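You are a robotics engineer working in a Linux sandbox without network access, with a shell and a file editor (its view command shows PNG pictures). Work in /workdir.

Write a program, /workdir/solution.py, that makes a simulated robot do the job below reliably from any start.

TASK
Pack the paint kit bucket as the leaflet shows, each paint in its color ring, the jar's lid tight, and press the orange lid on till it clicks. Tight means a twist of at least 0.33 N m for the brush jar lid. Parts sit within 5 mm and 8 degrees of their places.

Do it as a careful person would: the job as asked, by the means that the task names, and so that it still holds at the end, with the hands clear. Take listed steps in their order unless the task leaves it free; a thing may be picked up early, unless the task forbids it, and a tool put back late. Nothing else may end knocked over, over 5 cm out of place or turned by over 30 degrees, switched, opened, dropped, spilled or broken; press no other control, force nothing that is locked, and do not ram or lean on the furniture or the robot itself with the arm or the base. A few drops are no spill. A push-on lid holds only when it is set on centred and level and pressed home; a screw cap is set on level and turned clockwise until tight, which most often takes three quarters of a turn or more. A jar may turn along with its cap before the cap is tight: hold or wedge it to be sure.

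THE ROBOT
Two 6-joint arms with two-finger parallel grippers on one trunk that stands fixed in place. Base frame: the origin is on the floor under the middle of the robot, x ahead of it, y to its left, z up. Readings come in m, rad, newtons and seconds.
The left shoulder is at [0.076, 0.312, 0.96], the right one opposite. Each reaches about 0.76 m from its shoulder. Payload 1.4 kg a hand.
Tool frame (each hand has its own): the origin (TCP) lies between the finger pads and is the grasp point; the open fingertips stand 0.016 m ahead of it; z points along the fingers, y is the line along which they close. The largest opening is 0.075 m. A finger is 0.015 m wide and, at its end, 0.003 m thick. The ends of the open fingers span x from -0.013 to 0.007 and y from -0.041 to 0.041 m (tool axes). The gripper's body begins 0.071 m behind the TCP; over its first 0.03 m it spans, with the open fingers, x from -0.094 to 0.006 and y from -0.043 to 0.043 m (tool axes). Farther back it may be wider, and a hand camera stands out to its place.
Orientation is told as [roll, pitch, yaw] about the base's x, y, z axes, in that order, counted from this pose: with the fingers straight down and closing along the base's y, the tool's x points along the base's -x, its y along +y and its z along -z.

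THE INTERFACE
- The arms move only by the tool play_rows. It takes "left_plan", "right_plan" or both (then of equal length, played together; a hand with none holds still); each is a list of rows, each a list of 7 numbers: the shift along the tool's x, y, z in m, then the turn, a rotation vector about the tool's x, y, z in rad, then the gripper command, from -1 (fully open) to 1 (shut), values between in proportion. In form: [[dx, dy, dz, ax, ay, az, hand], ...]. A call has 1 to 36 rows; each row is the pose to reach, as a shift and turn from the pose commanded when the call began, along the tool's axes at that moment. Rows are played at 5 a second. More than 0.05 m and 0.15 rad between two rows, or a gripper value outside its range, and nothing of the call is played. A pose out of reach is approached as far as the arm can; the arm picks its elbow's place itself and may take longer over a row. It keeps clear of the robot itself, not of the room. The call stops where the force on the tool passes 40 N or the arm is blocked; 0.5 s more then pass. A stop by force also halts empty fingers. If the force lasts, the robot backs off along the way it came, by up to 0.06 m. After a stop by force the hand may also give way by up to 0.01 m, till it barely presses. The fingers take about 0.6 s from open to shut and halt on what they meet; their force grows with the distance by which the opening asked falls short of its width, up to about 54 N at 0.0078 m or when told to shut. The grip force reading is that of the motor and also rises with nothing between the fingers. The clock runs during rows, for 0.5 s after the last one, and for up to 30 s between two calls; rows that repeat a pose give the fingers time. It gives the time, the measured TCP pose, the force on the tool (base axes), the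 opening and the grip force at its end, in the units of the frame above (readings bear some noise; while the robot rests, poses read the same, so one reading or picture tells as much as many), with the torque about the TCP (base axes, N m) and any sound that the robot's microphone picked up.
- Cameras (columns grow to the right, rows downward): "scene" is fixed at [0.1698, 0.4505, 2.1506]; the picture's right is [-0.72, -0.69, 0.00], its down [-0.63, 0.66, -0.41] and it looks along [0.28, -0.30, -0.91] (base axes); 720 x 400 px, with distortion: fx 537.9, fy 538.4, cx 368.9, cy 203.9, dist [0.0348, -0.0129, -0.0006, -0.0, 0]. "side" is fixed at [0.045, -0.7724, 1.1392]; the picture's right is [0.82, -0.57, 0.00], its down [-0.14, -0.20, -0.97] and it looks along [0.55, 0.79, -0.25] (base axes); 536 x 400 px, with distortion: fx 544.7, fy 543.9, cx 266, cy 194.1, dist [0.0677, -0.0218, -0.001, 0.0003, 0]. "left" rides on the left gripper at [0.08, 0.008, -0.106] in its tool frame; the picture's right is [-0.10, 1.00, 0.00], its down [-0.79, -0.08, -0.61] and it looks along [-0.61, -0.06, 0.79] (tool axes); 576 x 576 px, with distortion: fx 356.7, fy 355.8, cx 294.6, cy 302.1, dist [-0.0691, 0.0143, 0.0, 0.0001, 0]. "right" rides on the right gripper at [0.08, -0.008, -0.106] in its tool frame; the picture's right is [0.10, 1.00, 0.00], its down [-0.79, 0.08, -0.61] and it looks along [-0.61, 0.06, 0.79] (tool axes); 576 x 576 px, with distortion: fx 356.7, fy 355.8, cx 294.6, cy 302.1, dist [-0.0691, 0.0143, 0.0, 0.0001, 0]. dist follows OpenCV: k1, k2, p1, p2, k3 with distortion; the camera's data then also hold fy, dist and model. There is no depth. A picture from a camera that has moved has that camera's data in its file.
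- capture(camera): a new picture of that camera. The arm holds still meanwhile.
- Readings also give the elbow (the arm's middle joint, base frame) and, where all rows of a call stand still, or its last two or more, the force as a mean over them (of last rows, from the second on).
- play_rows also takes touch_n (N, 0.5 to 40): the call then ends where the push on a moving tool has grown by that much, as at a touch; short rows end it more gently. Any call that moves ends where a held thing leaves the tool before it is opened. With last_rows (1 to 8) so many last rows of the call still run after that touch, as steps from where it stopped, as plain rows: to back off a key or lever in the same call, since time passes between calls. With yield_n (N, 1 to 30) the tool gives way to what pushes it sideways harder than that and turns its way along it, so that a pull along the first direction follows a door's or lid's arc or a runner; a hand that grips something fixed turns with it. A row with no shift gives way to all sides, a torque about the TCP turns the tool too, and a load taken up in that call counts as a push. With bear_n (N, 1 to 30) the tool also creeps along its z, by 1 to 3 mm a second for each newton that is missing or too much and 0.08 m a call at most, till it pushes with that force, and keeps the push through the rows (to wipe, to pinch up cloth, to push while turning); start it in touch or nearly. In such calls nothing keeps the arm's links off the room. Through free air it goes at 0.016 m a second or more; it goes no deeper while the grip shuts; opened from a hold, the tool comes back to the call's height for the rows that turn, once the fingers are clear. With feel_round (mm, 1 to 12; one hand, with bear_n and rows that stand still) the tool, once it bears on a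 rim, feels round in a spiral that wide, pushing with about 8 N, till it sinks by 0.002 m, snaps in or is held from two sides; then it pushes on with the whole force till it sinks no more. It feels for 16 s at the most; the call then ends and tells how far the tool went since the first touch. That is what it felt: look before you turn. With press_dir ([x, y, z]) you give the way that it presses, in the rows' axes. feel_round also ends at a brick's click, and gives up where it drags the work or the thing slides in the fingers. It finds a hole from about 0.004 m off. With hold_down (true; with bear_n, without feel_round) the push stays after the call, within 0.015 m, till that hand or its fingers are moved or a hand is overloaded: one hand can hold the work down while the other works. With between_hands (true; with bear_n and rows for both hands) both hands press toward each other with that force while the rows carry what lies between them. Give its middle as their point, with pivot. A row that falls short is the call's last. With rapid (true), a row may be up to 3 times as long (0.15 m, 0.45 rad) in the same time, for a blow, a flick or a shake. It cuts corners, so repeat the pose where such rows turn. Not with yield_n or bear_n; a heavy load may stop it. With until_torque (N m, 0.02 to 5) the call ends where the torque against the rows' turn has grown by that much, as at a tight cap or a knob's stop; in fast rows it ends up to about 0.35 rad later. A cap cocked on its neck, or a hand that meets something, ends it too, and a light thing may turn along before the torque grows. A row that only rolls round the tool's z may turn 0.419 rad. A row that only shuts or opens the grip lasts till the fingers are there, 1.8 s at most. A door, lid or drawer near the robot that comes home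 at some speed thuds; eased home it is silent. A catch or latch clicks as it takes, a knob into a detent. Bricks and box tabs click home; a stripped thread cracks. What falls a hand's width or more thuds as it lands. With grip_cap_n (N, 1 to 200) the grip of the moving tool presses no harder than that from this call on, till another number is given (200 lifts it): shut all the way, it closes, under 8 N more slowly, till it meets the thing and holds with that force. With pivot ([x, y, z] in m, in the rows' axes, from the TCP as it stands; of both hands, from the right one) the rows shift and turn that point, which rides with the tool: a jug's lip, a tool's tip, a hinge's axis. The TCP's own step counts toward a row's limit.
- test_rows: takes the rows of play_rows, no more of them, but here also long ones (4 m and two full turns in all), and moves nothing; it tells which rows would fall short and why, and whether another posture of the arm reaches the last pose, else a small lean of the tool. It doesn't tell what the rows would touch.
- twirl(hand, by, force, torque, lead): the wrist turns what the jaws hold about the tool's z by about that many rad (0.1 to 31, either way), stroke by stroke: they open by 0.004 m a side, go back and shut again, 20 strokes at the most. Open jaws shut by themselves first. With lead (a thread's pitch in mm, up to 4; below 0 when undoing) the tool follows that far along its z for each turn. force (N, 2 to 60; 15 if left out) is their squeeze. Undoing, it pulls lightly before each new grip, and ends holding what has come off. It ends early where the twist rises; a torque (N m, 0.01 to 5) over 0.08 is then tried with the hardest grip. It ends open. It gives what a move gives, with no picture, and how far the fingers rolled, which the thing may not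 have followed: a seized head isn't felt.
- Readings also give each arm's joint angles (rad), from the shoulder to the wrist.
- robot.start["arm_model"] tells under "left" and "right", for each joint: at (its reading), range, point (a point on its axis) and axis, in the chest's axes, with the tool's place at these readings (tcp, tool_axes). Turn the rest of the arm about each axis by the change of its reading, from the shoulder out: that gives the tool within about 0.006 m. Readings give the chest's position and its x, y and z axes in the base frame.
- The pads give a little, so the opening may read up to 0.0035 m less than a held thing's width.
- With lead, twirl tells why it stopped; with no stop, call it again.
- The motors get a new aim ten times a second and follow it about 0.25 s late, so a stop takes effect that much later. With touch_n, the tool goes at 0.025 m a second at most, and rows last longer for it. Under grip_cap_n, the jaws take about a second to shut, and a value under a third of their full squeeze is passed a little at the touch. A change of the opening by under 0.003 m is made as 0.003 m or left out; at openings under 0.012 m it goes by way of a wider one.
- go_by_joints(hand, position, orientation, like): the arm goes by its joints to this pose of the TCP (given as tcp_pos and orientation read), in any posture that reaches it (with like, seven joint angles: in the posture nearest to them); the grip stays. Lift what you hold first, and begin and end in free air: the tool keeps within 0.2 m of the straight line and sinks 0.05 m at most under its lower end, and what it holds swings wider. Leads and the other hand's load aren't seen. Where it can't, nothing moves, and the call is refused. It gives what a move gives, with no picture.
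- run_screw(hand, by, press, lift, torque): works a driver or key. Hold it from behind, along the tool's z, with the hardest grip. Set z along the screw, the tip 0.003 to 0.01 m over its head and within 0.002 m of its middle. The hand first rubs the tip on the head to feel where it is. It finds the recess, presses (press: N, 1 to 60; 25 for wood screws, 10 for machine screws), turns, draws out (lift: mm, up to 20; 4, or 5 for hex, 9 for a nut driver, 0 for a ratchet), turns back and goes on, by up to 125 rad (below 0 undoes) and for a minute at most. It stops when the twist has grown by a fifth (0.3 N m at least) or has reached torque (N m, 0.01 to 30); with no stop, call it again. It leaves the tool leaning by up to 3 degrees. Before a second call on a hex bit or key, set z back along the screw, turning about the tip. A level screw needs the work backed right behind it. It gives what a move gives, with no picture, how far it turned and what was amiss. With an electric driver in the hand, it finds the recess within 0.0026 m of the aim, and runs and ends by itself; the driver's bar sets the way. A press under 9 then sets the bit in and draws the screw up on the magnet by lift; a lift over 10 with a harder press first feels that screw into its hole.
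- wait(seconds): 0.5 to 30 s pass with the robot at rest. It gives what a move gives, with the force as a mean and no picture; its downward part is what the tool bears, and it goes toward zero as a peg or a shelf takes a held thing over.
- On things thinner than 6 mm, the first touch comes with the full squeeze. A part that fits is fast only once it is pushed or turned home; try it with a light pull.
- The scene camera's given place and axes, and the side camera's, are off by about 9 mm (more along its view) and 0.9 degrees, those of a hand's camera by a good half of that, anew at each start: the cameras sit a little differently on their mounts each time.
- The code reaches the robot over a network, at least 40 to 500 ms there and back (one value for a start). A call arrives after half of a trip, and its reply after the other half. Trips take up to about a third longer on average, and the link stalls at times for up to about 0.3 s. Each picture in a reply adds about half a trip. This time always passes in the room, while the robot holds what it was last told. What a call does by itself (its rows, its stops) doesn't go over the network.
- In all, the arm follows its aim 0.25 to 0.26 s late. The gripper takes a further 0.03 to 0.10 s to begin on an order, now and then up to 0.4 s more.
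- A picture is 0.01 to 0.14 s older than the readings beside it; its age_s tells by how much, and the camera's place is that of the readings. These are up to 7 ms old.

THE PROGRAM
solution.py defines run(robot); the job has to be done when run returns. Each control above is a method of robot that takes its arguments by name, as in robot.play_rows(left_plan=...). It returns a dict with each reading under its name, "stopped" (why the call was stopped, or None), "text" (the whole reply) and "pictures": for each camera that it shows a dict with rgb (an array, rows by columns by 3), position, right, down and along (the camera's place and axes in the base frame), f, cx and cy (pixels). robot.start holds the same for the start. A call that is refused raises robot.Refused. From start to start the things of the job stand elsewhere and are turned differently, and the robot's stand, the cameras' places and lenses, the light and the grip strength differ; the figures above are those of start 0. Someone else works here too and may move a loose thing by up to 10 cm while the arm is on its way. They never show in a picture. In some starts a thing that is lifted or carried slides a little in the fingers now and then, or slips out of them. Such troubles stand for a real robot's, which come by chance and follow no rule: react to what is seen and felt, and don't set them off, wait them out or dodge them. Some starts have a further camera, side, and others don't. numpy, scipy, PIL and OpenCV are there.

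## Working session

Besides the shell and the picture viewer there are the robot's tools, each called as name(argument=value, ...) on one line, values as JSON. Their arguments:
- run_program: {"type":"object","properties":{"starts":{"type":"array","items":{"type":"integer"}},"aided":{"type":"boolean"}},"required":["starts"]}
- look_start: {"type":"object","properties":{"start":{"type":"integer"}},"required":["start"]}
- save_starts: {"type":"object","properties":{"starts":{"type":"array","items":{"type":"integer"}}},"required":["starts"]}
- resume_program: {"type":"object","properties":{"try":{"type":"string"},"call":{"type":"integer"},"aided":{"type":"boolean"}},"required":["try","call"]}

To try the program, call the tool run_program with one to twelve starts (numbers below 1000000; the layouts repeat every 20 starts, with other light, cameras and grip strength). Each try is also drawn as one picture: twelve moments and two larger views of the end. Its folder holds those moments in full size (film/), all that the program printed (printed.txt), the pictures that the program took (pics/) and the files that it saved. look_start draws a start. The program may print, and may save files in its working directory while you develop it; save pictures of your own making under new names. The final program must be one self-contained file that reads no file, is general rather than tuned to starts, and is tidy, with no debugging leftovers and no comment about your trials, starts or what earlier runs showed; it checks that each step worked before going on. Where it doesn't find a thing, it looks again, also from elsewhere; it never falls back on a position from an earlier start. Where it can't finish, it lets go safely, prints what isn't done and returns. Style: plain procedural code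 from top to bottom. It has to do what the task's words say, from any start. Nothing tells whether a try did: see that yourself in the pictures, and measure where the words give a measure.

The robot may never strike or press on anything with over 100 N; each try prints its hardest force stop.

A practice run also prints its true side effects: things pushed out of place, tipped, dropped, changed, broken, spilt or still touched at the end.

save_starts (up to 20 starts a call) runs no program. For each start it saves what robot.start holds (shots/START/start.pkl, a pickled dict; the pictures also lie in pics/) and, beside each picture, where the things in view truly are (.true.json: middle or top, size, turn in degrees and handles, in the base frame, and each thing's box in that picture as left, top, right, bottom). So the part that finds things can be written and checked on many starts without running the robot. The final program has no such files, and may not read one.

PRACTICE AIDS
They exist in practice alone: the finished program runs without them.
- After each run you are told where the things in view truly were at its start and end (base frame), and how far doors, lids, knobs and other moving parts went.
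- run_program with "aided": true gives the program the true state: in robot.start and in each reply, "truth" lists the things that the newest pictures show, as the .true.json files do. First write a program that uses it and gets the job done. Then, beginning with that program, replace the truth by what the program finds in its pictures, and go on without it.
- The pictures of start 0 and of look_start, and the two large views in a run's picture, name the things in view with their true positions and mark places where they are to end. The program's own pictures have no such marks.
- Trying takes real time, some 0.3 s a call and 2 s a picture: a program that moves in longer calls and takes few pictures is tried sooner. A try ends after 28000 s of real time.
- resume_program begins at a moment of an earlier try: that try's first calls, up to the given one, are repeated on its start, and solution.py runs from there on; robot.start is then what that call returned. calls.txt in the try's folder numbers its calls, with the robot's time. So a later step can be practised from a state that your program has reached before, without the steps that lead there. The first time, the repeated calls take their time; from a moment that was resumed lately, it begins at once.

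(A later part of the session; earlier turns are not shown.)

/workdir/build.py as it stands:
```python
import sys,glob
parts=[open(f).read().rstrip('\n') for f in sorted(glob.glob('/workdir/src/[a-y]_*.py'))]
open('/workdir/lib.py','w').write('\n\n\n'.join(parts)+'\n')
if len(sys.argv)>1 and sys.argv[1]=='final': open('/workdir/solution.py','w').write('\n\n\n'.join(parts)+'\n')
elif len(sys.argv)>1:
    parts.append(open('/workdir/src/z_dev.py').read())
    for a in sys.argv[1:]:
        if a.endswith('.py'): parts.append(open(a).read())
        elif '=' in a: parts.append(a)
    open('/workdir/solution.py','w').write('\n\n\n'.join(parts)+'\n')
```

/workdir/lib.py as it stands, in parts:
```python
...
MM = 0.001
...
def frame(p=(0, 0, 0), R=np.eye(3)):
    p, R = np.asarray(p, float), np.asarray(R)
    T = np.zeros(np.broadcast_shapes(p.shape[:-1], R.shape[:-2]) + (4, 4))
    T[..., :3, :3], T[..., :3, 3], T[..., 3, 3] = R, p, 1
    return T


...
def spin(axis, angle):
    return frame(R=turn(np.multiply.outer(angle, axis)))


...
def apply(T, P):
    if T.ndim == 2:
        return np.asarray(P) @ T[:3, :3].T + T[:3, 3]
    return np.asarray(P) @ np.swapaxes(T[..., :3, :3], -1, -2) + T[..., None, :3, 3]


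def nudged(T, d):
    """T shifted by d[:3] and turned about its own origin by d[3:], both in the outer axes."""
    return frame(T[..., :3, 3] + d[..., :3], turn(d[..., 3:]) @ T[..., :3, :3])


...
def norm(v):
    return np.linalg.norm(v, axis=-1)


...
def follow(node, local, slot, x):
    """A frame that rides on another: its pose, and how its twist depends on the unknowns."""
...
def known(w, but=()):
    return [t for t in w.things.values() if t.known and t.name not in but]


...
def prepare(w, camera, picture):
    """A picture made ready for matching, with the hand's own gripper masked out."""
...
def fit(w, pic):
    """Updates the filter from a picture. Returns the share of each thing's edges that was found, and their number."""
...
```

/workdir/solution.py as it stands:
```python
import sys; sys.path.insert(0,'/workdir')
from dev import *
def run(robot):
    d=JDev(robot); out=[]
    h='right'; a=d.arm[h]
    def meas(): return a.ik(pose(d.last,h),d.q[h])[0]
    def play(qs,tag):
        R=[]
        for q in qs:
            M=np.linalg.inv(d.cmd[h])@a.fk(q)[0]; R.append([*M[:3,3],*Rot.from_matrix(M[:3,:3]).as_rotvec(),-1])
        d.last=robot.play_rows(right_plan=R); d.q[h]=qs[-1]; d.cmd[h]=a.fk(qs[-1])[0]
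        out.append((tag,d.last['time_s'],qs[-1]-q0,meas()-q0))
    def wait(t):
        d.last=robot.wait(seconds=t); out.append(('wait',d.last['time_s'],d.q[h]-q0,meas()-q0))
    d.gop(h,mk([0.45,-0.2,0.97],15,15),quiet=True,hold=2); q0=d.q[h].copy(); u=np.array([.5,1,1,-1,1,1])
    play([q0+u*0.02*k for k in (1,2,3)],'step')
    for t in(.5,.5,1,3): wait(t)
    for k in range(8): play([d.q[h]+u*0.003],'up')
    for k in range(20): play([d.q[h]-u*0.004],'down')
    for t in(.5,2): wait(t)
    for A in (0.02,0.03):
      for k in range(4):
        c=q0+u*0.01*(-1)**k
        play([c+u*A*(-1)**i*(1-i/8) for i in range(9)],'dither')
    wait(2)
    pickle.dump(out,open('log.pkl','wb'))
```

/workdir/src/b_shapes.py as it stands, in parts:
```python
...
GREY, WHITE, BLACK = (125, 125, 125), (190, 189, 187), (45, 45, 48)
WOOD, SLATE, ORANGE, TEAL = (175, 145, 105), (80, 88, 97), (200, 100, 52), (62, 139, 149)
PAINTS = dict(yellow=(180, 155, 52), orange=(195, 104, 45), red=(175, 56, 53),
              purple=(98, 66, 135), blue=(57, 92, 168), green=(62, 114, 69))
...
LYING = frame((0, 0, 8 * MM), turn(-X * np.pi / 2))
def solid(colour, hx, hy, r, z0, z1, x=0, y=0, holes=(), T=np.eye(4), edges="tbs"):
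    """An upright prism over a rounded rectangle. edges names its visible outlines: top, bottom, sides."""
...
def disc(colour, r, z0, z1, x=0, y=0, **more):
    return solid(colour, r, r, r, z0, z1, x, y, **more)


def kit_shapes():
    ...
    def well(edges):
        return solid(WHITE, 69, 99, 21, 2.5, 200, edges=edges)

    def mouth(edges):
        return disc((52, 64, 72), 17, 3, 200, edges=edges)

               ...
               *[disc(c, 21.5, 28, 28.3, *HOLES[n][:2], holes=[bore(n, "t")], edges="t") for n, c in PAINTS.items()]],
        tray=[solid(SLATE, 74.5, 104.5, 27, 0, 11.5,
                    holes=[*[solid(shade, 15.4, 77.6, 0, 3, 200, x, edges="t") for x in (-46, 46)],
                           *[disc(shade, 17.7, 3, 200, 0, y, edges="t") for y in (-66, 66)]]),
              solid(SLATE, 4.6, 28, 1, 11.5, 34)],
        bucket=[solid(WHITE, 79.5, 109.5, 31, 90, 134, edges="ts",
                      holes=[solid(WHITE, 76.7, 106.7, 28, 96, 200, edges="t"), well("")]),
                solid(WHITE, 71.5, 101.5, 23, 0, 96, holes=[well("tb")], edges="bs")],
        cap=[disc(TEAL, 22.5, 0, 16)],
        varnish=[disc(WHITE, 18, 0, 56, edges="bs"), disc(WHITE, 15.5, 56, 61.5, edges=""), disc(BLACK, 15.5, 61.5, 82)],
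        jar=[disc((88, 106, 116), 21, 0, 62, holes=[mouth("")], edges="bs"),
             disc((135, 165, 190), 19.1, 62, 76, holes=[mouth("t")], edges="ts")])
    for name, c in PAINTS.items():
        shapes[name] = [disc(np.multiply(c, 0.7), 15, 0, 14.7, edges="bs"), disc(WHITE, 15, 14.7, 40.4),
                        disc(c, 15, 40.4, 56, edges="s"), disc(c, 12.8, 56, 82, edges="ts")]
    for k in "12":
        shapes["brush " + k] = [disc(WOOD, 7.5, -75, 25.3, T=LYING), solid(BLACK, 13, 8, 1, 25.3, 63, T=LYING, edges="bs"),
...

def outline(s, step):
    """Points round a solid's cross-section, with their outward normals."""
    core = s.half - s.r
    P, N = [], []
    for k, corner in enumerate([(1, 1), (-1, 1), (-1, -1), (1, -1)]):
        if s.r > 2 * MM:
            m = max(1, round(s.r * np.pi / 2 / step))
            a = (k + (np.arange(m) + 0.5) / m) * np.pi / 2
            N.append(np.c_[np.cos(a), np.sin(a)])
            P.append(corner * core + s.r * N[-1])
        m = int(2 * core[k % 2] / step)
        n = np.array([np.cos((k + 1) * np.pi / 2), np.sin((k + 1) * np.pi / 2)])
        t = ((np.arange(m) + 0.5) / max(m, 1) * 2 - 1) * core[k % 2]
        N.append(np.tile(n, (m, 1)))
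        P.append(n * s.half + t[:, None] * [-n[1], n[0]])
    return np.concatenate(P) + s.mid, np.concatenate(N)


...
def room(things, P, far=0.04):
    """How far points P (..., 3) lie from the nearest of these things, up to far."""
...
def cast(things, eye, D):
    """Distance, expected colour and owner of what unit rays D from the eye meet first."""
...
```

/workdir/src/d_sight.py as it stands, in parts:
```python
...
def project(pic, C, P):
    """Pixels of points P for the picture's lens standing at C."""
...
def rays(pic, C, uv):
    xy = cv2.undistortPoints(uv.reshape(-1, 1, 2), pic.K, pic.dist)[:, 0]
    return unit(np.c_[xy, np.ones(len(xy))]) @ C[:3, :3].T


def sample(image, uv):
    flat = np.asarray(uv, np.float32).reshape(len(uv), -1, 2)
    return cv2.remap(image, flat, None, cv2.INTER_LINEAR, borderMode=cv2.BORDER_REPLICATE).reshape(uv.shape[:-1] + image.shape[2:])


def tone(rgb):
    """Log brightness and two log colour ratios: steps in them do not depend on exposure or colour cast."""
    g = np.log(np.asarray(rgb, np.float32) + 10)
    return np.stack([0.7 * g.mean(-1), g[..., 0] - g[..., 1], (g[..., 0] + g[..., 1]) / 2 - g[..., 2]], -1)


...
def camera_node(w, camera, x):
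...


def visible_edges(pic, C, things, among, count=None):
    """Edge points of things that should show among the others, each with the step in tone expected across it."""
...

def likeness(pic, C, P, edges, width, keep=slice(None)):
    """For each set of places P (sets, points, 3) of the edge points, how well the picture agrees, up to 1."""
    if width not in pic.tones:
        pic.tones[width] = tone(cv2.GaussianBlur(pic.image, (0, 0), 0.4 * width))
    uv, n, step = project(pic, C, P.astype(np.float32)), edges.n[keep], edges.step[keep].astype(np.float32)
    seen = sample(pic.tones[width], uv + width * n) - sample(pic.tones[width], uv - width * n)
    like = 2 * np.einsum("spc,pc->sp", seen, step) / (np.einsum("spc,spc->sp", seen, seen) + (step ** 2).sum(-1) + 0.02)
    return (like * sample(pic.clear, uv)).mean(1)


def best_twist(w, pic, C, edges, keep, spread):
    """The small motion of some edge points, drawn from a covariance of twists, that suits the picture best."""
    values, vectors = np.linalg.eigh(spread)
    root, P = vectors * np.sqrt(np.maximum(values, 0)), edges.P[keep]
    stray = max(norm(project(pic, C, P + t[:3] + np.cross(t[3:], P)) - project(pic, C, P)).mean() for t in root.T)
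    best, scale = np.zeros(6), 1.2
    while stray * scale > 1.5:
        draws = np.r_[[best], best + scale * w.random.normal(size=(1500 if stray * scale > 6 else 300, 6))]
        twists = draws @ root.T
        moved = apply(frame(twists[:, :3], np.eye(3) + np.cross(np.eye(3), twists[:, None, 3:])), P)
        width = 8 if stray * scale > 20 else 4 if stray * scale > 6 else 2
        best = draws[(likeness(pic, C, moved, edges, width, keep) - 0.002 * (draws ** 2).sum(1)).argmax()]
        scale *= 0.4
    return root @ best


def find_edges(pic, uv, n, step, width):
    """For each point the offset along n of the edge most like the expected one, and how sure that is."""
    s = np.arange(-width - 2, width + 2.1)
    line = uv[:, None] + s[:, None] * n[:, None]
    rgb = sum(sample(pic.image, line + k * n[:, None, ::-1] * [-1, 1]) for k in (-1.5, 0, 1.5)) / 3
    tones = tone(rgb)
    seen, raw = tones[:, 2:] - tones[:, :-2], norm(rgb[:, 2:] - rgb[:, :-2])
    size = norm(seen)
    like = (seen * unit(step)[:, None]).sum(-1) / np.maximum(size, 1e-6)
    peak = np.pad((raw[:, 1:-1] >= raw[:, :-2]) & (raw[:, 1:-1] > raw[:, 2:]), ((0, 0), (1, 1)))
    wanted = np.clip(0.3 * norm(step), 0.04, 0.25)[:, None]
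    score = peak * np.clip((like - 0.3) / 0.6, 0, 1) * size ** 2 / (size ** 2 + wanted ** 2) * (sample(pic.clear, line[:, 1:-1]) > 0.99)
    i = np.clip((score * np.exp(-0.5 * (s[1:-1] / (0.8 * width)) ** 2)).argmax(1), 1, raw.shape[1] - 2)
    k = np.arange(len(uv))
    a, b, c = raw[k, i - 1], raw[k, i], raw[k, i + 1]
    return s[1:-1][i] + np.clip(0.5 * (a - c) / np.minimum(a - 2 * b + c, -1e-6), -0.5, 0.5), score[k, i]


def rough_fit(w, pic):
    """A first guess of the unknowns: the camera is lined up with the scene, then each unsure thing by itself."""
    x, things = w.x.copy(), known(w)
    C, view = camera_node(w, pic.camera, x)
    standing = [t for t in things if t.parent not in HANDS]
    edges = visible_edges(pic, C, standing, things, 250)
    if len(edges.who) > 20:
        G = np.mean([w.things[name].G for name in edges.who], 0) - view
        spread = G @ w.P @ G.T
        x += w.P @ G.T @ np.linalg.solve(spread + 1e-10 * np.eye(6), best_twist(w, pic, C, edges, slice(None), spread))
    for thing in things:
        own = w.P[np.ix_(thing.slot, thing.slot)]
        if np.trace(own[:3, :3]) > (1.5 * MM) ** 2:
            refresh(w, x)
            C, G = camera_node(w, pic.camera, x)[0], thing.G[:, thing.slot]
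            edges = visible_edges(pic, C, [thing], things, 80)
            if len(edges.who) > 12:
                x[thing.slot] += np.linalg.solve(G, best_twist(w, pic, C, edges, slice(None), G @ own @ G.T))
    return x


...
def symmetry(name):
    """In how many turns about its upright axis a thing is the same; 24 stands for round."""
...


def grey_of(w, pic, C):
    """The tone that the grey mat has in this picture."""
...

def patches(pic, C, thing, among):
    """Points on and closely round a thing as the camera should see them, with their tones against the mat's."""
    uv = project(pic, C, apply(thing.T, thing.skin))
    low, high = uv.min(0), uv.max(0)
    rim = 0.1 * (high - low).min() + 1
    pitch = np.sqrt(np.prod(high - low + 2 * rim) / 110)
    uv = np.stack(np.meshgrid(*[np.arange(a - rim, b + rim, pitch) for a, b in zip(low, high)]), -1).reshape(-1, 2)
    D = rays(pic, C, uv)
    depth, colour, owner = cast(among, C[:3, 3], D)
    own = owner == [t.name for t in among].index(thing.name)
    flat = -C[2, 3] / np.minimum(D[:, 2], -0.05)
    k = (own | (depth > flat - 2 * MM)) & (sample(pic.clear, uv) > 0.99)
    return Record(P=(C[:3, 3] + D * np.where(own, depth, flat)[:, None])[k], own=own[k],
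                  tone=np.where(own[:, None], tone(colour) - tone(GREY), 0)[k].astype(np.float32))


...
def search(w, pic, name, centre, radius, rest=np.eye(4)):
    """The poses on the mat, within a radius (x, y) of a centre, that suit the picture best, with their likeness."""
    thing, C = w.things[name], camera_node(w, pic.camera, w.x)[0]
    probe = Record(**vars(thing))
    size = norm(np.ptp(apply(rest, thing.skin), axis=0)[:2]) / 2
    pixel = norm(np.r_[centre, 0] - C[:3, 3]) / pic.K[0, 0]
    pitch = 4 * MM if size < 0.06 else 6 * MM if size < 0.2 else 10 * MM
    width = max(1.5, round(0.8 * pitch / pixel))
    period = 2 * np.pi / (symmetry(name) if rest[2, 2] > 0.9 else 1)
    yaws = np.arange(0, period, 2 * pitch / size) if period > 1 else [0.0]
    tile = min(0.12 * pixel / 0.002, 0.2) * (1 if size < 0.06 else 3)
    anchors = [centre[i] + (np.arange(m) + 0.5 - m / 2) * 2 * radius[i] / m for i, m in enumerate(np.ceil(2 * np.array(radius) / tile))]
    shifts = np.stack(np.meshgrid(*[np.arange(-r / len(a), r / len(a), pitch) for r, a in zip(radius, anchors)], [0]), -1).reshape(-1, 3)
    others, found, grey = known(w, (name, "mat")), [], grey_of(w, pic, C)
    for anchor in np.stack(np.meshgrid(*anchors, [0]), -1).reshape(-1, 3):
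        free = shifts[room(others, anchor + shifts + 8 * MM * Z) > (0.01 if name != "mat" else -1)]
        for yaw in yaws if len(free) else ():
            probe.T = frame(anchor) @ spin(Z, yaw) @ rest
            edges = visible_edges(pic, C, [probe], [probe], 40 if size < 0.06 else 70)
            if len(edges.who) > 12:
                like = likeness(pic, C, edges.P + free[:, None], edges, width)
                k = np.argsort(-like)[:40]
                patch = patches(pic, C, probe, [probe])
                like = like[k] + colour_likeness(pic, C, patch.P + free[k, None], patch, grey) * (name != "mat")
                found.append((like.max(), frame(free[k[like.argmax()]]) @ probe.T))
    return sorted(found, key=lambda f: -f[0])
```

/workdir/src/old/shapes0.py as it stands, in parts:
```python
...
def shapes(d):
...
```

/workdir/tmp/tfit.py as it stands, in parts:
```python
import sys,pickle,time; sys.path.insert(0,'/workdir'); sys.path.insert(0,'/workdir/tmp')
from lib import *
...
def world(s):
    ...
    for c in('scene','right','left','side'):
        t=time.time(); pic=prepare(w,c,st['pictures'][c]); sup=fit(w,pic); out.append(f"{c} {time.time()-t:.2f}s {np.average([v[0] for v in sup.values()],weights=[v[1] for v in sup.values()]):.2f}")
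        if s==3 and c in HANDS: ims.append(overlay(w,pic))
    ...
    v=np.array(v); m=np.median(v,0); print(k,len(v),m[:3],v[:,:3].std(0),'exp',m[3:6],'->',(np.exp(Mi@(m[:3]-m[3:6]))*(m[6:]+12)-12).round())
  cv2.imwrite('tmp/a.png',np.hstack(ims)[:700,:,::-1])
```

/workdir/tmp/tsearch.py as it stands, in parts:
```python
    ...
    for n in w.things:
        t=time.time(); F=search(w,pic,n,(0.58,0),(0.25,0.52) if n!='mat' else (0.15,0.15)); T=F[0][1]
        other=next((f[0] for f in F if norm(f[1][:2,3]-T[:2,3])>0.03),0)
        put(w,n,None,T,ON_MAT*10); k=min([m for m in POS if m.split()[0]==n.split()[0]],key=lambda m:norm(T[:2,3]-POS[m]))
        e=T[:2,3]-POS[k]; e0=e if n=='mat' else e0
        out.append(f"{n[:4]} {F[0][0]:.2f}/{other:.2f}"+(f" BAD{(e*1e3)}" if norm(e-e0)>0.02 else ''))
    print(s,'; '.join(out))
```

```bash
cd /workdir; python3 - <<'E'
s=open('src/d_sight.py').read()
a=s.index('def patches(')
s=s[:a]+'''def patches(pic, C, thing, others=()):
    """Points on and closely round a thing, with the tones that they should have with the thing and without it."""
    uv = project(pic, C, apply(thing.T, thing.skin))
    low, high = np.clip([uv.min(0), uv.max(0)], 0, pic.clear.shape[::-1])
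    rim = 0.1 * (high - low).min() + 1
    pitch = np.sqrt(np.prod(high - low + 2 * rim) / (400 if others else 110))
    uv = np.stack(np.meshgrid(*[np.arange(a - rim, b + rim, pitch) for a, b in zip(low, high)]), -1).reshape(-1, 2)
    D = rays(pic, C, uv)
    depth, colour, _ = cast([thing], C[:3, 3], D)
    behind, backdrop, _ = cast(others, C[:3, 3], D)
    own = depth < behind
    return Record(P=C[:3, 3] + D * np.where(own, depth, -C[2, 3] / np.minimum(D[:, 2], -0.05))[:, None], own=own,
                  present=tone(np.where(own[:, None], colour, backdrop)) - tone(GREY), absent=tone(backdrop) - tone(GREY))


def presence(pic, C, P, patch, grey):
    """For each set of places P (sets, points, 3) of the patches, how much better the colours fit with the thing: -1 to 1."""
    uv = project(pic, C, P.astype(np.float32))
    seen, clear = tone(sample(pic.image, uv)) - grey, sample(pic.clear, uv)
    weight = np.where(patch.own, 1, 0.3)
    without, within = ((((seen - model) ** 2).sum(-1) * clear + 0.02) @ weight for model in (patch.absent, patch.present))
    return (without - within) / (without + within)


def search(w, pic, name, centre, radius, rest=np.eye(4)):
    """The pose on the mat, within a radius (x, y) of a centre, in which a thing suits the picture best, and how well."""
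    probe, C = Record(**vars(w.things[name])), camera_node(w, pic.camera, w.x)[0]
    size = norm(np.ptp(apply(rest, probe.skin), axis=0)[:2]) / 2
    pixel = norm(np.r_[centre, 0] - C[:3, 3]) / pic.K[0, 0]
    pitch = 4 * MM if size < 0.06 else 6 * MM if size < 0.2 else 10 * MM
    width = max(1.5, round(0.8 * pitch / pixel))
    period = 2 * np.pi / (symmetry(name) if rest[2, 2] > 0.9 else 1)
    yaws = np.arange(0, period, 2 * pitch / size) if period > 1 else [0.0]
    tiles = np.ceil(2 * np.array(radius) / (min(60 * pixel, 0.2) * (1 if size < 0.045 else 3)))
    anchors = [c + (np.arange(m) + 0.5 - m / 2) * 2 * r / m for c, r, m in zip(centre, radius, tiles)]
    shifts = np.stack(np.meshgrid(*[np.arange(-r, r, pitch) for r in radius / tiles], [0]), -1).reshape(-1, 3)
    others, grey, found = known(w, [name]), grey_of(w, pic, C), []
    for anchor in np.stack(np.meshgrid(*anchors, [0]), -1).reshape(-1, 3):
        free = shifts[room(known(w, [name, "mat"]), anchor + shifts + 8 * MM * Z) > 0.01]
        for yaw in yaws if len(free) else ():
            probe.T = frame(anchor) @ spin(Z, yaw) @ rest
            edges = visible_edges(pic, C, [probe], [probe], 40 if size < 0.06 else 70)
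            if len(edges.who) > 12:
                like = likeness(pic, C, edges.P + free[:, None], edges, width)
                k, patch = np.argsort(-like)[:40], patches(pic, C, probe)
                like = like[k] + presence(pic, C, patch.P + free[k, None], patch, grey) * (name != "mat")
                rival = np.where(norm(free[k] - free[k[like.argmax()]]) > 0.02, like, -9).argmax()
                found += [(like[i], frame(free[k[i]]) @ probe.T) for i in {like.argmax(), rival}]
    best = -9, None
    for _, probe.T in sorted(found, key=lambda f: -f[0])[:10]:
        edges = visible_edges(pic, C, [probe], [probe, *others], 120)
        if len(edges.who) > 12:
            G = follow((np.eye(4), np.zeros((6, 6))), probe.T, np.arange(6), np.zeros(6))[1] * [1, 1, 0, 0, 0, 1 / size] * pitch
            twist = best_twist(w, pic, C, edges, slice(None), G @ G.T)
            probe.T = nudged(probe.T, np.r_[twist[:3] + np.cross(twist[3:], probe.T[:3, 3]), twist[3:]])
            best = max(best, (agreement(pic, C, probe, others, grey), probe.T), key=lambda f: f[0])
    return best


def agreement(pic, C, thing, others, grey):
    """How well a thing's edges and colours show in a picture: near 0 if it isn't there, over 1 if it plainly is."""
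    edges, patch = visible_edges(pic, C, [thing], [thing, *others], 150), patches(pic, C, thing, others)
    if len(edges.who) < 12:
        return 0.0
    offset, sure = find_edges(pic, project(pic, C, edges.P), edges.n, edges.step, 2)
    share = (sure / (1 + (offset / 1.5) ** 4)).mean()
    return 2 * share if thing.name in ("mat", "bucket") else share + presence(pic, C, patch.P[None], patch, grey)[0]
'''
s=s.replace('def best_twist(w, pic, C, edges, keep, spread)','def best_twist(w, pic, C, edges, spread)').replace('edges, slice(None), ','edges, ').replace('edges.P[keep]','edges.P').replace(', width, keep=slice(None))',', width)').replace('edges.n[keep], edges.step[keep]','edges.n, edges.step').replace('edges, width, keep)','edges, width)')
open('src/d_sight.py','w').write(s)
s=open('src/b_shapes.py').read()
a=s.index('        cap=[disc'); b=s.index('def outline')
s=s[:a]+'''        cap=[disc(TEAL, 22.5, 0, 16)])
    for k in "12":
        shapes["brush " + k] = [disc(WOOD, 7.5, -75, 25.3, T=LYING), solid(BLACK, 13, 8, 1, 25.3, 63, T=LYING, edges="bs"),
                                solid(BLACK, 13, 3, 1, 63, 75, T=LYING, edges="t")]
    for k in "12":
        shapes["dauber " + k] = [disc((180, 164, 85), 16, 0, 12), disc(WOOD, 6.9, 12, 30)]
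    for name, c in reversed(PAINTS.items()):
        shapes[name] = [disc(np.multiply(c, 0.7), 15, 0, 14.7, edges="bs"), disc(WHITE, 15, 14.7, 40.4),
                        disc(c, 15, 40.4, 56, edges="s"), disc(c, 12.8, 56, 82, edges="ts")]
    shapes["varnish"] = [disc(WHITE, 18, 0, 56, edges="bs"), disc(WHITE, 15.5, 56, 61.5, edges=""), disc(BLACK, 15.5, 61.5, 82)]
    shapes["jar"] = [disc((88, 106, 116), 21, 0, 62, holes=[mouth("")], edges="bs"),
                     disc((135, 165, 190), 19.1, 62, 76, holes=[mouth("t")], edges="ts")]
    return shapes


'''+s[b:]
open('src/b_shapes.py','w').write(s)
s=open('tmp/tsearch.py').read()
s=s.replace('T=F[0][1]','T=F[1]').replace("        other=next((f[0] for f in F if norm(f[1][:2,3]-T[:2,3])>0.03),0)\n","").replace("{F[0][0]:.2f}/{other:.2f}","{F[0]:.2f}").replace("'; '.join","' '.join")
open('tmp/tsearch.py','w').write(s)
E
python3 build.py; export OMP_NUM_THREADS=1 OPENBLAS_NUM_THREADS=1; time (python3 tmp/tsearch.py 0 1 2 3 4 5 6 7 8 9 > tmp/o1.txt &  python3 tmp/tsearch.py 10 11 12 13 14 15 16 17 18 19 > tmp/o2.txt; wait); cat tmp/o1.txt tmp/o2.txt
```

```text
0 mat 0.33 lid 1.25 cadd 0.48 tray 1.06 buck 1.27 cap 0.18 brus 0.85 brus 0.93 daub 1.16 daub 1.09 gree 0.43 blue 0.07 purp 0.37 red 0.60 BAD[ 372.6 -403.5] oran 0.75 yell 0.70 varn 0.57 BAD[ -15.3 -132.2] jar 0.66 BAD[-163.3 -388.7]
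1 mat 0.63 lid 1.48 cadd 0.64 tray 0.75 buck 1.16 cap 0.97 brus 0.95 brus 0.99 daub 1.05 daub 0.95 gree 0.80 blue 0.95 purp 0.88 red 0.91 oran 1.08 yell 1.05 varn 1.05 jar 0.54
2 mat 0.49 lid 1.46 cadd 0.62 tray 0.86 buck 1.14 cap 0.97 brus 0.89 brus 0.43 BAD[  6.8 388.4] daub 1.12 daub 1.01 gree 0.90 blue 0.90 purp 0.89 red 0.99 oran 1.20 yell 0.96 varn 0.48 jar 0.81
3 mat 0.54 lid 1.46 cadd 0.50 tray 0.74 buck 1.21 cap 1.29 brus 0.85 brus 0.90 daub 1.14 daub 1.12 gree 0.96 blue 1.02 purp 0.83 red 1.09 oran 1.14 yell 1.13 varn 1.05 jar 0.76
4 mat 0.24 lid 1.33 cadd -0.32 BAD[ 72.3 627. ] tray 1.07 buck 1.22 cap 0.36 brus 0.93 brus 0.94 daub 1.02 daub 0.99 gree 0.82 blue 0.47 purp 0.80 red 0.70 oran 0.62 BAD[ 311.6 -323.5] yell 0.86 varn 0.50 BAD[-115.6 -712.2] jar 0.80
5 mat 0.65 lid 1.51 cadd 0.58 tray 0.67 buck 1.00 cap 0.86 brus 0.97 brus 0.98 daub 1.01 daub 0.96 BAD[ 28.  554.7] gree 0.82 blue 0.96 purp 0.86 red 0.99 oran 1.10 yell 0.46 varn 1.04 jar 0.47 BAD[-171.  -252.3]
6 mat 0.40 lid 1.37 cadd 0.51 tray 0.83 buck 1.35 cap 1.04 brus 0.79 brus 0.84 daub 1.09 daub 1.04 gree 0.98 blue 0.99 purp 0.87 red 1.08 oran 1.16 yell 1.14 varn 0.85 jar 0.81
7 mat 0.33 lid 1.27 cadd 0.57 tray 0.77 buck 0.90 cap 0.47 brus 0.84 brus 0.91 daub 1.08 daub 1.02 gree 0.82 blue 0.85 purp 0.81 red 0.91 oran 1.10 yell 0.98 varn 0.90 jar 0.54
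8 mat 0.40 lid 1.20 cadd 0.62 tray 0.96 buck 1.08 cap -0.11 brus 0.91 brus 0.90 daub 0.94 daub 0.83 BAD[ 16.8 527.7] gree 0.50 blue 0.09 purp 0.75 red 0.72 BAD[ 67.8 129.6] oran 0.62 BAD[ 307.6 -389.5] yell 0.42 BAD[ 385.5 -363. ] varn 0.45 BAD[ -97.2 -451.7] jar 0.63
9 mat 0.49 lid 1.47 cadd 0.59 tray 0.90 buck 1.31 cap 0.63 brus 0.79 brus 0.84 daub 1.05 daub 1.00 gree 0.86 blue 0.77 purp 0.87 red 0.94 oran 1.09 yell 0.99 varn 1.02 jar 0.67
10 mat 0.51 lid 1.47 cadd 0.56 tray 0.80 buck 1.29 cap 1.18 brus 0.86 brus 0.52 daub 1.03 daub 1.08 gree 0.96 blue 1.02 purp 0.96 red 0.99 oran 1.17 yell 1.08 varn 0.85 jar 0.81
11 mat 0.43 lid 1.34 cadd 0.51 tray 0.84 buck 1.27 cap 1.26 brus 0.83 brus 0.46 BAD[ -8.  369.3] daub 1.13 daub 1.11 gree 1.06 blue 1.02 purp 0.92 red 1.13 oran 1.26 yell 1.05 varn 0.61 jar 0.77
12 mat 0.34 lid 1.35 cadd 0.90 tray 1.09 buck 1.21 cap 0.51 brus 1.11 brus 1.12 daub 1.10 daub 1.16 gree 0.84 blue 0.91 purp 0.87 red 1.04 oran 1.15 yell 1.10 varn 0.96 jar 0.58
13 mat 0.37 lid 1.49 cadd 0.55 tray 0.85 buck 1.20 cap 0.95 brus 0.83 brus 0.41 BAD[ 25.6 378. ] daub 0.98 daub 0.92 gree 0.90 blue 0.87 purp 0.93 red 0.99 oran 1.26 yell 0.93 varn 0.66 BAD[-198.7 -438.6] jar 0.78
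14 mat 0.29 lid 1.23 cadd 0.68 tray 0.93 buck 1.17 cap -0.19 brus 1.03 brus 1.00 daub 1.04 daub 1.03 gree 0.74 blue 0.49 purp 0.77 red 0.79 oran 1.04 yell 0.99 varn 0.88 jar 0.16
15 mat 0.46 lid 1.30 cadd 0.71 tray 1.06 buck 1.29 cap -0.24 BAD[ 360.3 -114. ] brus 0.86 brus 0.90 daub 0.97 daub 0.92 gree 0.57 blue -0.03 purp 0.77 red 0.73 BAD[ 55.9 133.8] oran 0.61 BAD[ 298.3 -559.7] yell 0.94 varn 0.40 BAD[-195.2  209.2] jar 0.57 BAD[-12.3 134.3]
16 mat 0.52 lid 1.54 cadd 0.61 tray 0.79 buck 1.04 cap 0.84 brus 1.07 brus 1.01 daub 1.09 daub 1.09 gree 0.80 blue 0.89 purp 0.73 red 0.90 oran 1.06 yell 1.04 varn 1.04 jar 0.52 BAD[-198.8 -224.2]
17 mat 0.51 lid 1.41 cadd 0.89 tray 1.04 buck 1.09 cap 0.32 brus 1.00 brus 1.00 daub 1.19 daub 1.10 gree 0.84 blue 0.73 purp 0.95 red 1.01 oran 1.19 yell 1.08 varn 0.90 jar 0.36
18 mat 0.40 lid 1.37 cadd 0.66 tray 0.95 buck 1.04 cap 0.02 brus 0.84 brus 0.86 daub 0.84 daub 0.80 gree 0.79 blue 0.36 purp 0.73 red 0.74 BAD[ 62.3 147.9] oran 0.66 BAD[-75.   17.7] yell 0.40 BAD[ 372.3 -365. ] varn 0.89 jar 0.94
19 mat 0.35 lid 1.35 cadd 0.76 tray 1.08 buck 1.05 cap 0.23 brus 1.10 brus 1.04 daub 1.12 daub 1.12 gree 0.81 blue 0.69 purp 0.87 red 0.93 oran 1.18 yell 1.07 varn 0.84 jar 0.59
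real	4m41.271s
user	8m50.557s
sys	0m9.035s
```

```bash
cd /workdir; cat > tmp/t.py <<'E'
import sys; sys.path.insert(0,'/workdir/tmp')
from tfit import *
np.set_printoptions(precision=2)
ims=[]
for s in range(20):
    st,w=world(s); pic=prepare(w,'scene',st['pictures']['scene']); fit(w,pic); C=camera_node(w,'scene',w.x)[0]; g=grey_of(w,pic,C); o=[]
    for n in('lid','cap','blue','red'):
        t=w.things[n]; p=patches(pic,C,t,known(w,[n])); seen=tone(sample(pic.image,project(pic,C,p.P)))-g
        o.append(str(np.median(seen[p.own],0)))
    print(s,g,*o, ' '.join('%.1f'%agreement(pic,C,t,known(w,[t.name]),g) for t in known(w)))
    if s in(8,15,4,14):
        uv=project(pic,C,np.array([[.58,0,0.]]))[0].astype(int); im=np.pad(st['pictures']['scene']['rgb'],((200,200),(200,200),(0,0)))[uv[1]+60:uv[1]+340,uv[0]+20:uv[0]+380]
        ims.append(cv2.resize(im,None,fx=2,fy=2,interpolation=cv2.INTER_CUBIC))
cv2.imwrite('tmp/a.png',np.vstack([np.hstack(ims[:2]),np.hstack(ims[2:])])[...,::-1])
E
python3 tmp/t.py
```

```text
0 [3.36 0.05 0.07] [-0.11  0.53  0.63] [ 0.1  -0.31 -0.21] [-0.12 -0.08 -0.27] [-0.12  0.32  0.13] 0.4 1.2 0.5 1.2 1.4 0.2 1.0 1.0 1.1 1.1 0.5 0.1 0.4 0.0 0.8 0.7 0.4 1.0
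1 [3.16 0.01 0.04] [-0.17  0.58  0.73] [-0.06 -0.48 -0.3 ] [-0.17 -0.21 -0.46] [-0.29  0.6   0.33] 0.7 1.5 0.7 0.8 1.2 1.0 1.0 1.0 1.1 1.1 0.8 0.9 0.9 1.0 1.1 1.1 1.1 0.5
2 [ 3.49 -0.03 -0.04] [-0.21  0.59  0.8 ] [-0.08 -0.49 -0.3 ] [-0.2  -0.21 -0.49] [-0.32  0.61  0.32] 0.5 1.5 0.7 1.0 1.2 1.0 0.3 0.9 1.1 1.1 0.9 0.9 0.9 1.0 1.1 1.0 1.0 0.8
3 [3.39 0.01 0.06] [-0.2   0.6   0.82] [-0.13 -0.59 -0.36] [-0.22 -0.23 -0.5 ] [-0.35  0.63  0.31] 0.5 1.5 0.6 0.9 1.2 1.3 0.9 0.9 1.1 1.1 1.0 1.0 1.0 1.1 1.3 1.1 1.1 0.8
4 [3.31 0.06 0.12] [-0.15  0.57  0.76] [ 0.07 -0.35 -0.24] [-0.11 -0.16 -0.42] [-0.15  0.61  0.3 ] 0.4 1.5 0.0 1.3 1.3 0.4 1.0 1.0 1.0 1.0 0.9 0.5 0.9 0.8 1.1 1.0 1.0 0.9
5 [ 3.34 -0.01  0.  ] [-0.17  0.58  0.73] [-0.06 -0.46 -0.28] [-0.2  -0.2  -0.45] [-0.31  0.6   0.33] 0.7 1.5 0.6 0.7 1.2 0.9 1.0 1.1 1.0 1.0 0.8 1.0 0.9 1.0 1.1 1.0 1.0 0.4
6 [3.45 0.02 0.08] [-0.22  0.58  0.81] [-0.09 -0.51 -0.31] [-0.23 -0.24 -0.52] [-0.36  0.64  0.34] 0.5 1.5 0.6 1.0 1.4 1.1 0.9 0.8 1.2 1.1 1.0 1.0 1.0 1.1 1.2 1.2 1.0 0.9
7 [3.45 0.03 0.1 ] [-0.19  0.58  0.77] [-0.03 -0.4  -0.26] [-0.17 -0.2  -0.48] [-0.29  0.6   0.33] 0.6 1.5 0.7 0.9 1.1 0.6 0.9 0.9 1.1 1.1 0.9 0.8 0.9 0.9 1.1 1.0 1.0 0.7
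8 [ 3.35 -0.01 -0.  ] [-0.14  0.55  0.67] [ 0.1  -0.29 -0.19] [-0.06 -0.11 -0.32] [-0.1   0.49  0.23] 0.5 1.4 0.7 1.1 1.3 -0.1 0.9 0.9 0.5 1.0 0.6 0.1 0.8 0.4 1.0 0.9 0.6 0.8
9 [3.5  0.11 0.15] [-0.19  0.57  0.78] [-0.04 -0.41 -0.25] [-0.17 -0.19 -0.46] [-0.3   0.59  0.33] 0.5 1.5 0.6 1.0 1.4 0.7 0.9 0.9 1.0 1.0 0.9 0.8 0.9 1.0 1.1 1.0 1.1 0.7
10 [ 3.46 -0.04 -0.04] [-0.19  0.59  0.8 ] [-0.1  -0.56 -0.34] [-0.21 -0.24 -0.52] [-0.31  0.6   0.32] 0.5 1.5 0.6 1.0 1.3 1.3 0.5 0.9 1.1 1.1 1.0 1.0 1.0 1.0 1.2 1.1 1.1 0.9
11 [ 3.39 -0.    0.03] [-0.2   0.59  0.8 ] [-0.09 -0.55 -0.33] [-0.2  -0.24 -0.52] [-0.33  0.64  0.34] 0.5 1.5 0.5 0.9 1.4 1.2 0.1 0.9 1.2 1.1 1.0 1.1 1.0 1.1 1.2 1.1 1.1 0.8
12 [3.41 0.06 0.1 ] [-0.2   0.57  0.74] [ 0.01 -0.41 -0.27] [-0.12 -0.22 -0.53] [-0.28  0.74  0.39] 0.4 1.5 0.9 1.2 1.3 0.5 1.1 1.1 1.2 1.2 0.9 0.9 1.0 1.1 1.3 1.1 1.1 0.6
13 [3.56 0.01 0.06] [-0.19  0.57  0.81] [-0.07 -0.47 -0.29] [-0.21 -0.22 -0.48] [-0.33  0.61  0.33] 0.5 1.5 0.6 1.0 1.4 1.0 0.3 0.8 1.1 1.0 0.9 0.9 1.0 1.1 1.2 1.0 1.1 0.8
14 [3.59 0.04 0.06] [-0.15  0.55  0.71] [ 0.07 -0.29 -0.2 ] [-0.12 -0.17 -0.42] [-0.22  0.64  0.33] 0.5 1.4 0.8 1.1 1.4 -0.2 1.1 1.1 1.1 1.1 0.8 0.5 0.9 0.9 1.1 1.0 1.0 0.3
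15 [3.47 0.03 0.07] [-0.14  0.55  0.69] [ 0.14 -0.26 -0.18] [-0.02 -0.1  -0.31] [-0.11  0.51  0.24] 0.6 1.4 0.7 1.1 1.4 -0.3 1.0 0.9 0.9 0.9 0.6 0.0 0.8 0.6 1.0 0.9 0.8 0.8
16 [3.36 0.05 0.09] [-0.17  0.58  0.73] [-0.06 -0.47 -0.29] [-0.19 -0.2  -0.46] [-0.29  0.56  0.3 ] 0.6 1.5 0.6 0.9 1.2 0.9 1.1 1.0 1.1 1.1 0.9 0.9 0.8 1.0 1.1 1.1 1.0 0.4
17 [3.46 0.02 0.07] [-0.17  0.57  0.75] [ 0.03 -0.37 -0.24] [-0.12 -0.2  -0.49] [-0.26  0.71  0.38] 0.5 1.5 0.9 1.1 1.2 0.3 1.1 1.1 1.2 1.2 0.9 0.8 1.0 1.0 1.2 1.1 1.0 0.5
18 [3.5  0.06 0.15] [-0.17  0.56  0.74] [ 0.08 -0.3  -0.22] [-0.09 -0.14 -0.39] [-0.14  0.54  0.27] 0.6 1.4 0.7 1.1 1.1 0.1 0.9 0.9 0.8 0.8 0.8 0.4 0.8 0.7 1.1 1.0 0.9 1.0
19 [3.49 0.02 0.02] [-0.18  0.57  0.75] [ 0.03 -0.36 -0.23] [-0.12 -0.21 -0.5 ] [-0.25  0.7   0.37] 0.5 1.5 0.9 1.2 1.2 0.3 1.1 1.1 1.2 1.2 0.9 0.7 0.9 1.0 1.2 1.1 1.0 0.6
```

View /workdir/tmp/a.png

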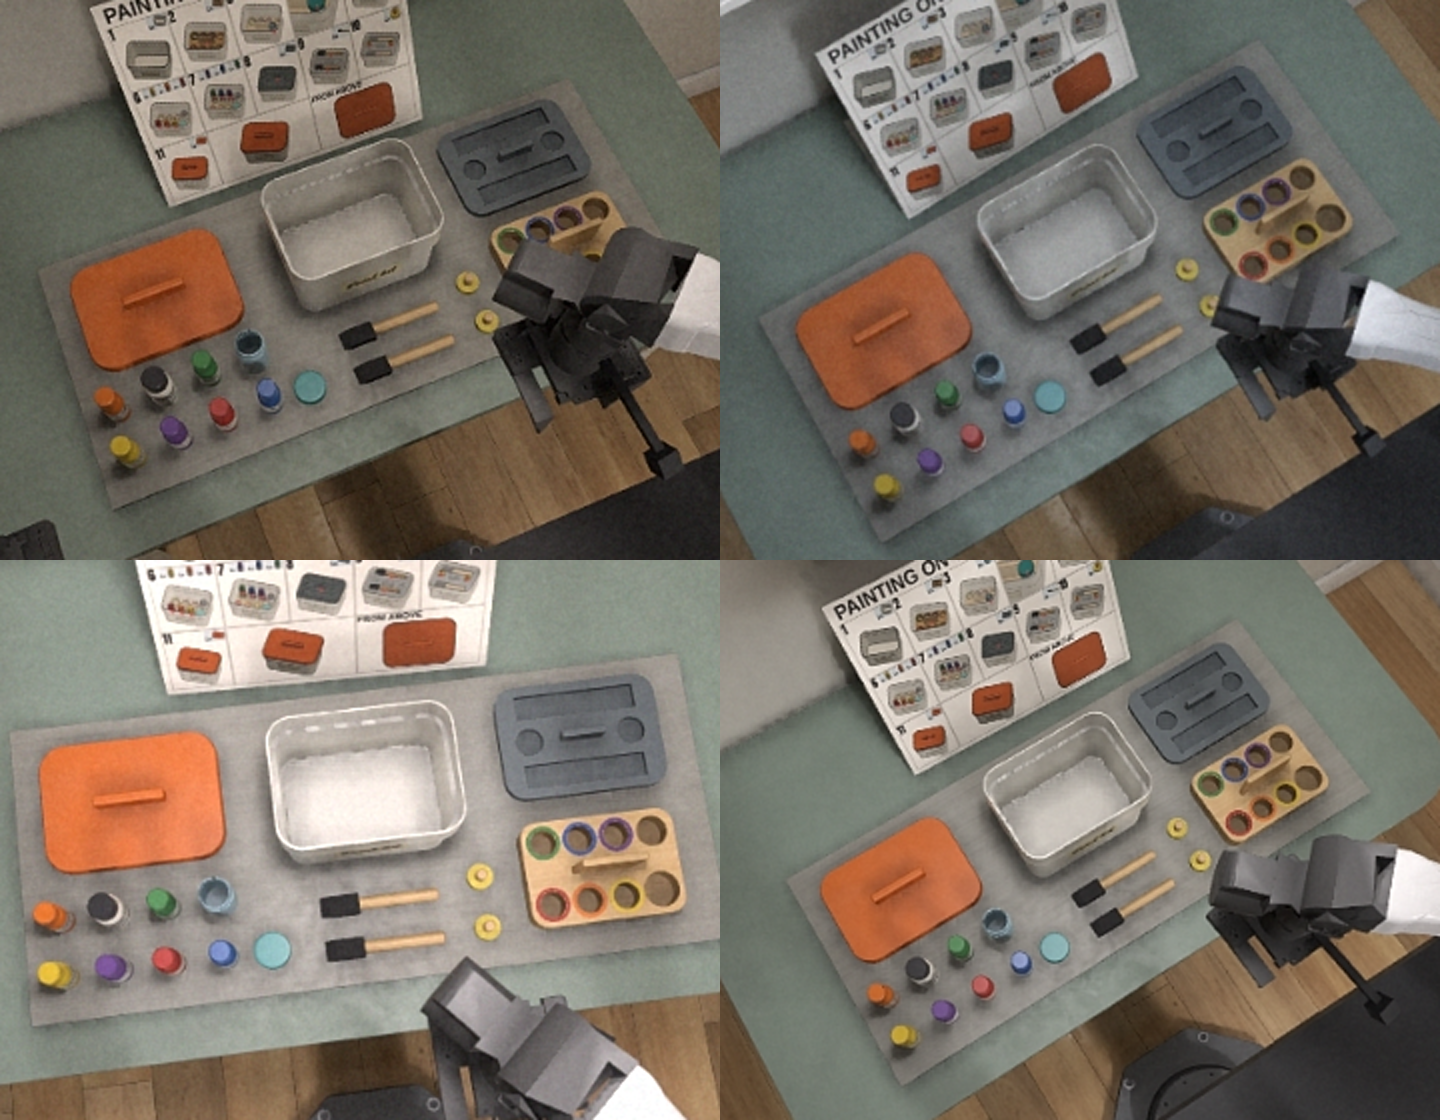

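```bash
cd /workdir; python3 - <<'E'
s=open('src/d_sight.py').read()
s=s.replace('''    own = depth < behind
    return Record(P=C[:3, 3] + D * np.where(own, depth, -C[2, 3] / np.minimum(D[:, 2], -0.05))[:, None], own=own,
                  present=tone(np.where(own[:, None], colour, backdrop)) - tone(GREY), absent=tone(backdrop) - tone(GREY))
''','''    own = depth < behind
    glossy = [np.hypot(colour, gloss * (colour.max(1, keepdims=True) > 70)) for gloss in (0, 60, 100)]
    return Record(P=C[:3, 3] + D * np.where(own, depth, -C[2, 3] / np.minimum(D[:, 2], -0.05))[:, None], own=own,
                  present=tone(np.where(own[:, None], glossy, backdrop)) - tone(GREY), absent=tone([backdrop]) - tone(GREY))
''')
s=s.replace('''    without, within = ((((seen - model) ** 2).sum(-1) * clear + 0.02) @ weight for model in (patch.absent, patch.present))
''','''    without, within = ((((seen - model[:, None]) ** 2 @ [0.5, 1, 1]).min(0) * clear + 0.01) @ weight
                       for model in (patch.absent, patch.present))
''')
open('src/d_sight.py','w').write(s)
s=open('tmp/tsearch.py').read()
s=s.replace("F=search(w,pic,n,(0.58,0),(0.25,0.52) if n!='mat' else (0.15,0.15))","F=search(w,pic,n,w.things['mat'].T[:2,3],(0.185,0.435)) if n!='mat' else search(w,pic,n,(.58,0),(0.15,0.15))")
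open('tmp/tsearch.py','w').write(s)
E
python3 build.py; export OMP_NUM_THREADS=1 OPENBLAS_NUM_THREADS=1; time (python3 tmp/tsearch.py 0 1 4 5 8  > tmp/o1.txt &  python3 tmp/tsearch.py 7 14 15 16 18  > tmp/o2.txt; wait); cat tmp/o1.txt tmp/o2.txt
```

```text
0 mat 0.33 lid 1.45 cadd 0.74 tray 1.04 buck 1.39 cap 1.19 brus 0.96 brus 1.02 daub 1.35 daub 1.30 gree 0.73 blue 0.77 purp 0.69 red 1.04 BAD[ 54.6 137.9] oran 0.94 BAD[-85.6   6. ] yell 0.17 BAD[ -17.9 -125.4] varn 0.70 BAD[ -14.6 -130.3] jar 0.41 BAD[-134.4 -436. ]
1 mat 0.63 lid 1.63 cadd 0.94 tray 0.79 buck 1.02 cap 1.41 brus 0.96 brus 0.98 daub 1.35 daub 1.28 gree 0.96 blue 1.41 purp 1.02 red 1.41 oran 1.36 yell 1.38 varn 0.98 jar 0.70
4 mat 0.24 lid 1.44 cadd -0.22 BAD[ 43.7 622.4] tray 1.11 buck 1.31 cap 1.24 brus 0.97 brus 1.03 daub 1.29 daub 1.25 gree 0.92 blue 1.16 purp 0.14 BAD[ -31.2 -597.5] red 1.38 oran 0.59 BAD[ 267.2 -512.6] yell 0.70 varn 0.41 BAD[-114.  -477.2] jar 0.94
5 mat 0.65 lid 1.63 cadd 0.89 tray 0.71 buck 1.20 cap 1.37 brus 0.99 brus 1.01 daub 1.32 daub 1.28 gree 0.95 blue 1.45 purp 0.95 red 1.45 oran 1.41 yell 1.37 varn 0.98 jar 0.67
8 mat 0.40 lid 1.44 cadd 0.92 tray 0.98 buck 1.16 cap 0.93 brus 0.94 brus 0.96 daub 1.26 daub 0.87 BAD[ 10.  527.2] gree 0.73 blue 0.94 purp 1.00 red 1.29 oran 1.32 yell 0.72 varn 0.42 BAD[ -98.2 -453. ] jar 0.86
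7 mat 0.33 lid 1.46 cadd 0.91 tray 0.81 buck 0.89 cap 1.16 brus 0.88 brus 0.92 daub 1.41 daub 1.36 gree 1.00 blue 1.34 purp 0.95 red 1.41 oran 1.43 yell 1.37 varn 0.91 jar 0.82
14 mat 0.29 lid 1.44 cadd 1.02 tray 1.00 buck 1.06 cap 0.84 brus 1.06 brus 1.08 daub 1.37 daub 1.33 gree 0.88 blue 1.15 purp 0.92 red 1.39 oran 1.39 yell 1.30 varn 0.91 jar 0.49
15 mat 0.46 lid 1.49 cadd 0.97 tray 1.07 buck 1.33 cap 0.70 brus 0.91 brus 0.97 daub 1.27 daub 1.24 gree 0.86 blue 0.80 purp 1.03 red 1.37 oran 1.37 yell 1.33 varn 0.37 jar 0.85
16 mat 0.52 lid 1.63 cadd 0.94 tray 0.89 buck 1.03 cap 1.35 brus 1.10 brus 1.13 daub 1.39 daub 1.34 gree 0.96 blue 1.34 purp 0.90 red 1.40 oran 1.40 yell 1.34 varn 1.02 jar 0.71
18 mat 0.40 lid 1.49 cadd 0.93 tray 0.96 buck 1.06 cap 0.98 brus 0.90 brus 0.88 daub 1.13 daub 1.12 gree 0.92 blue 1.13 purp 0.93 red 1.37 oran 1.35 yell 1.32 varn 0.84 jar 1.09
real	1m50.663s
user	3m35.471s
sys	0m1.410s
```

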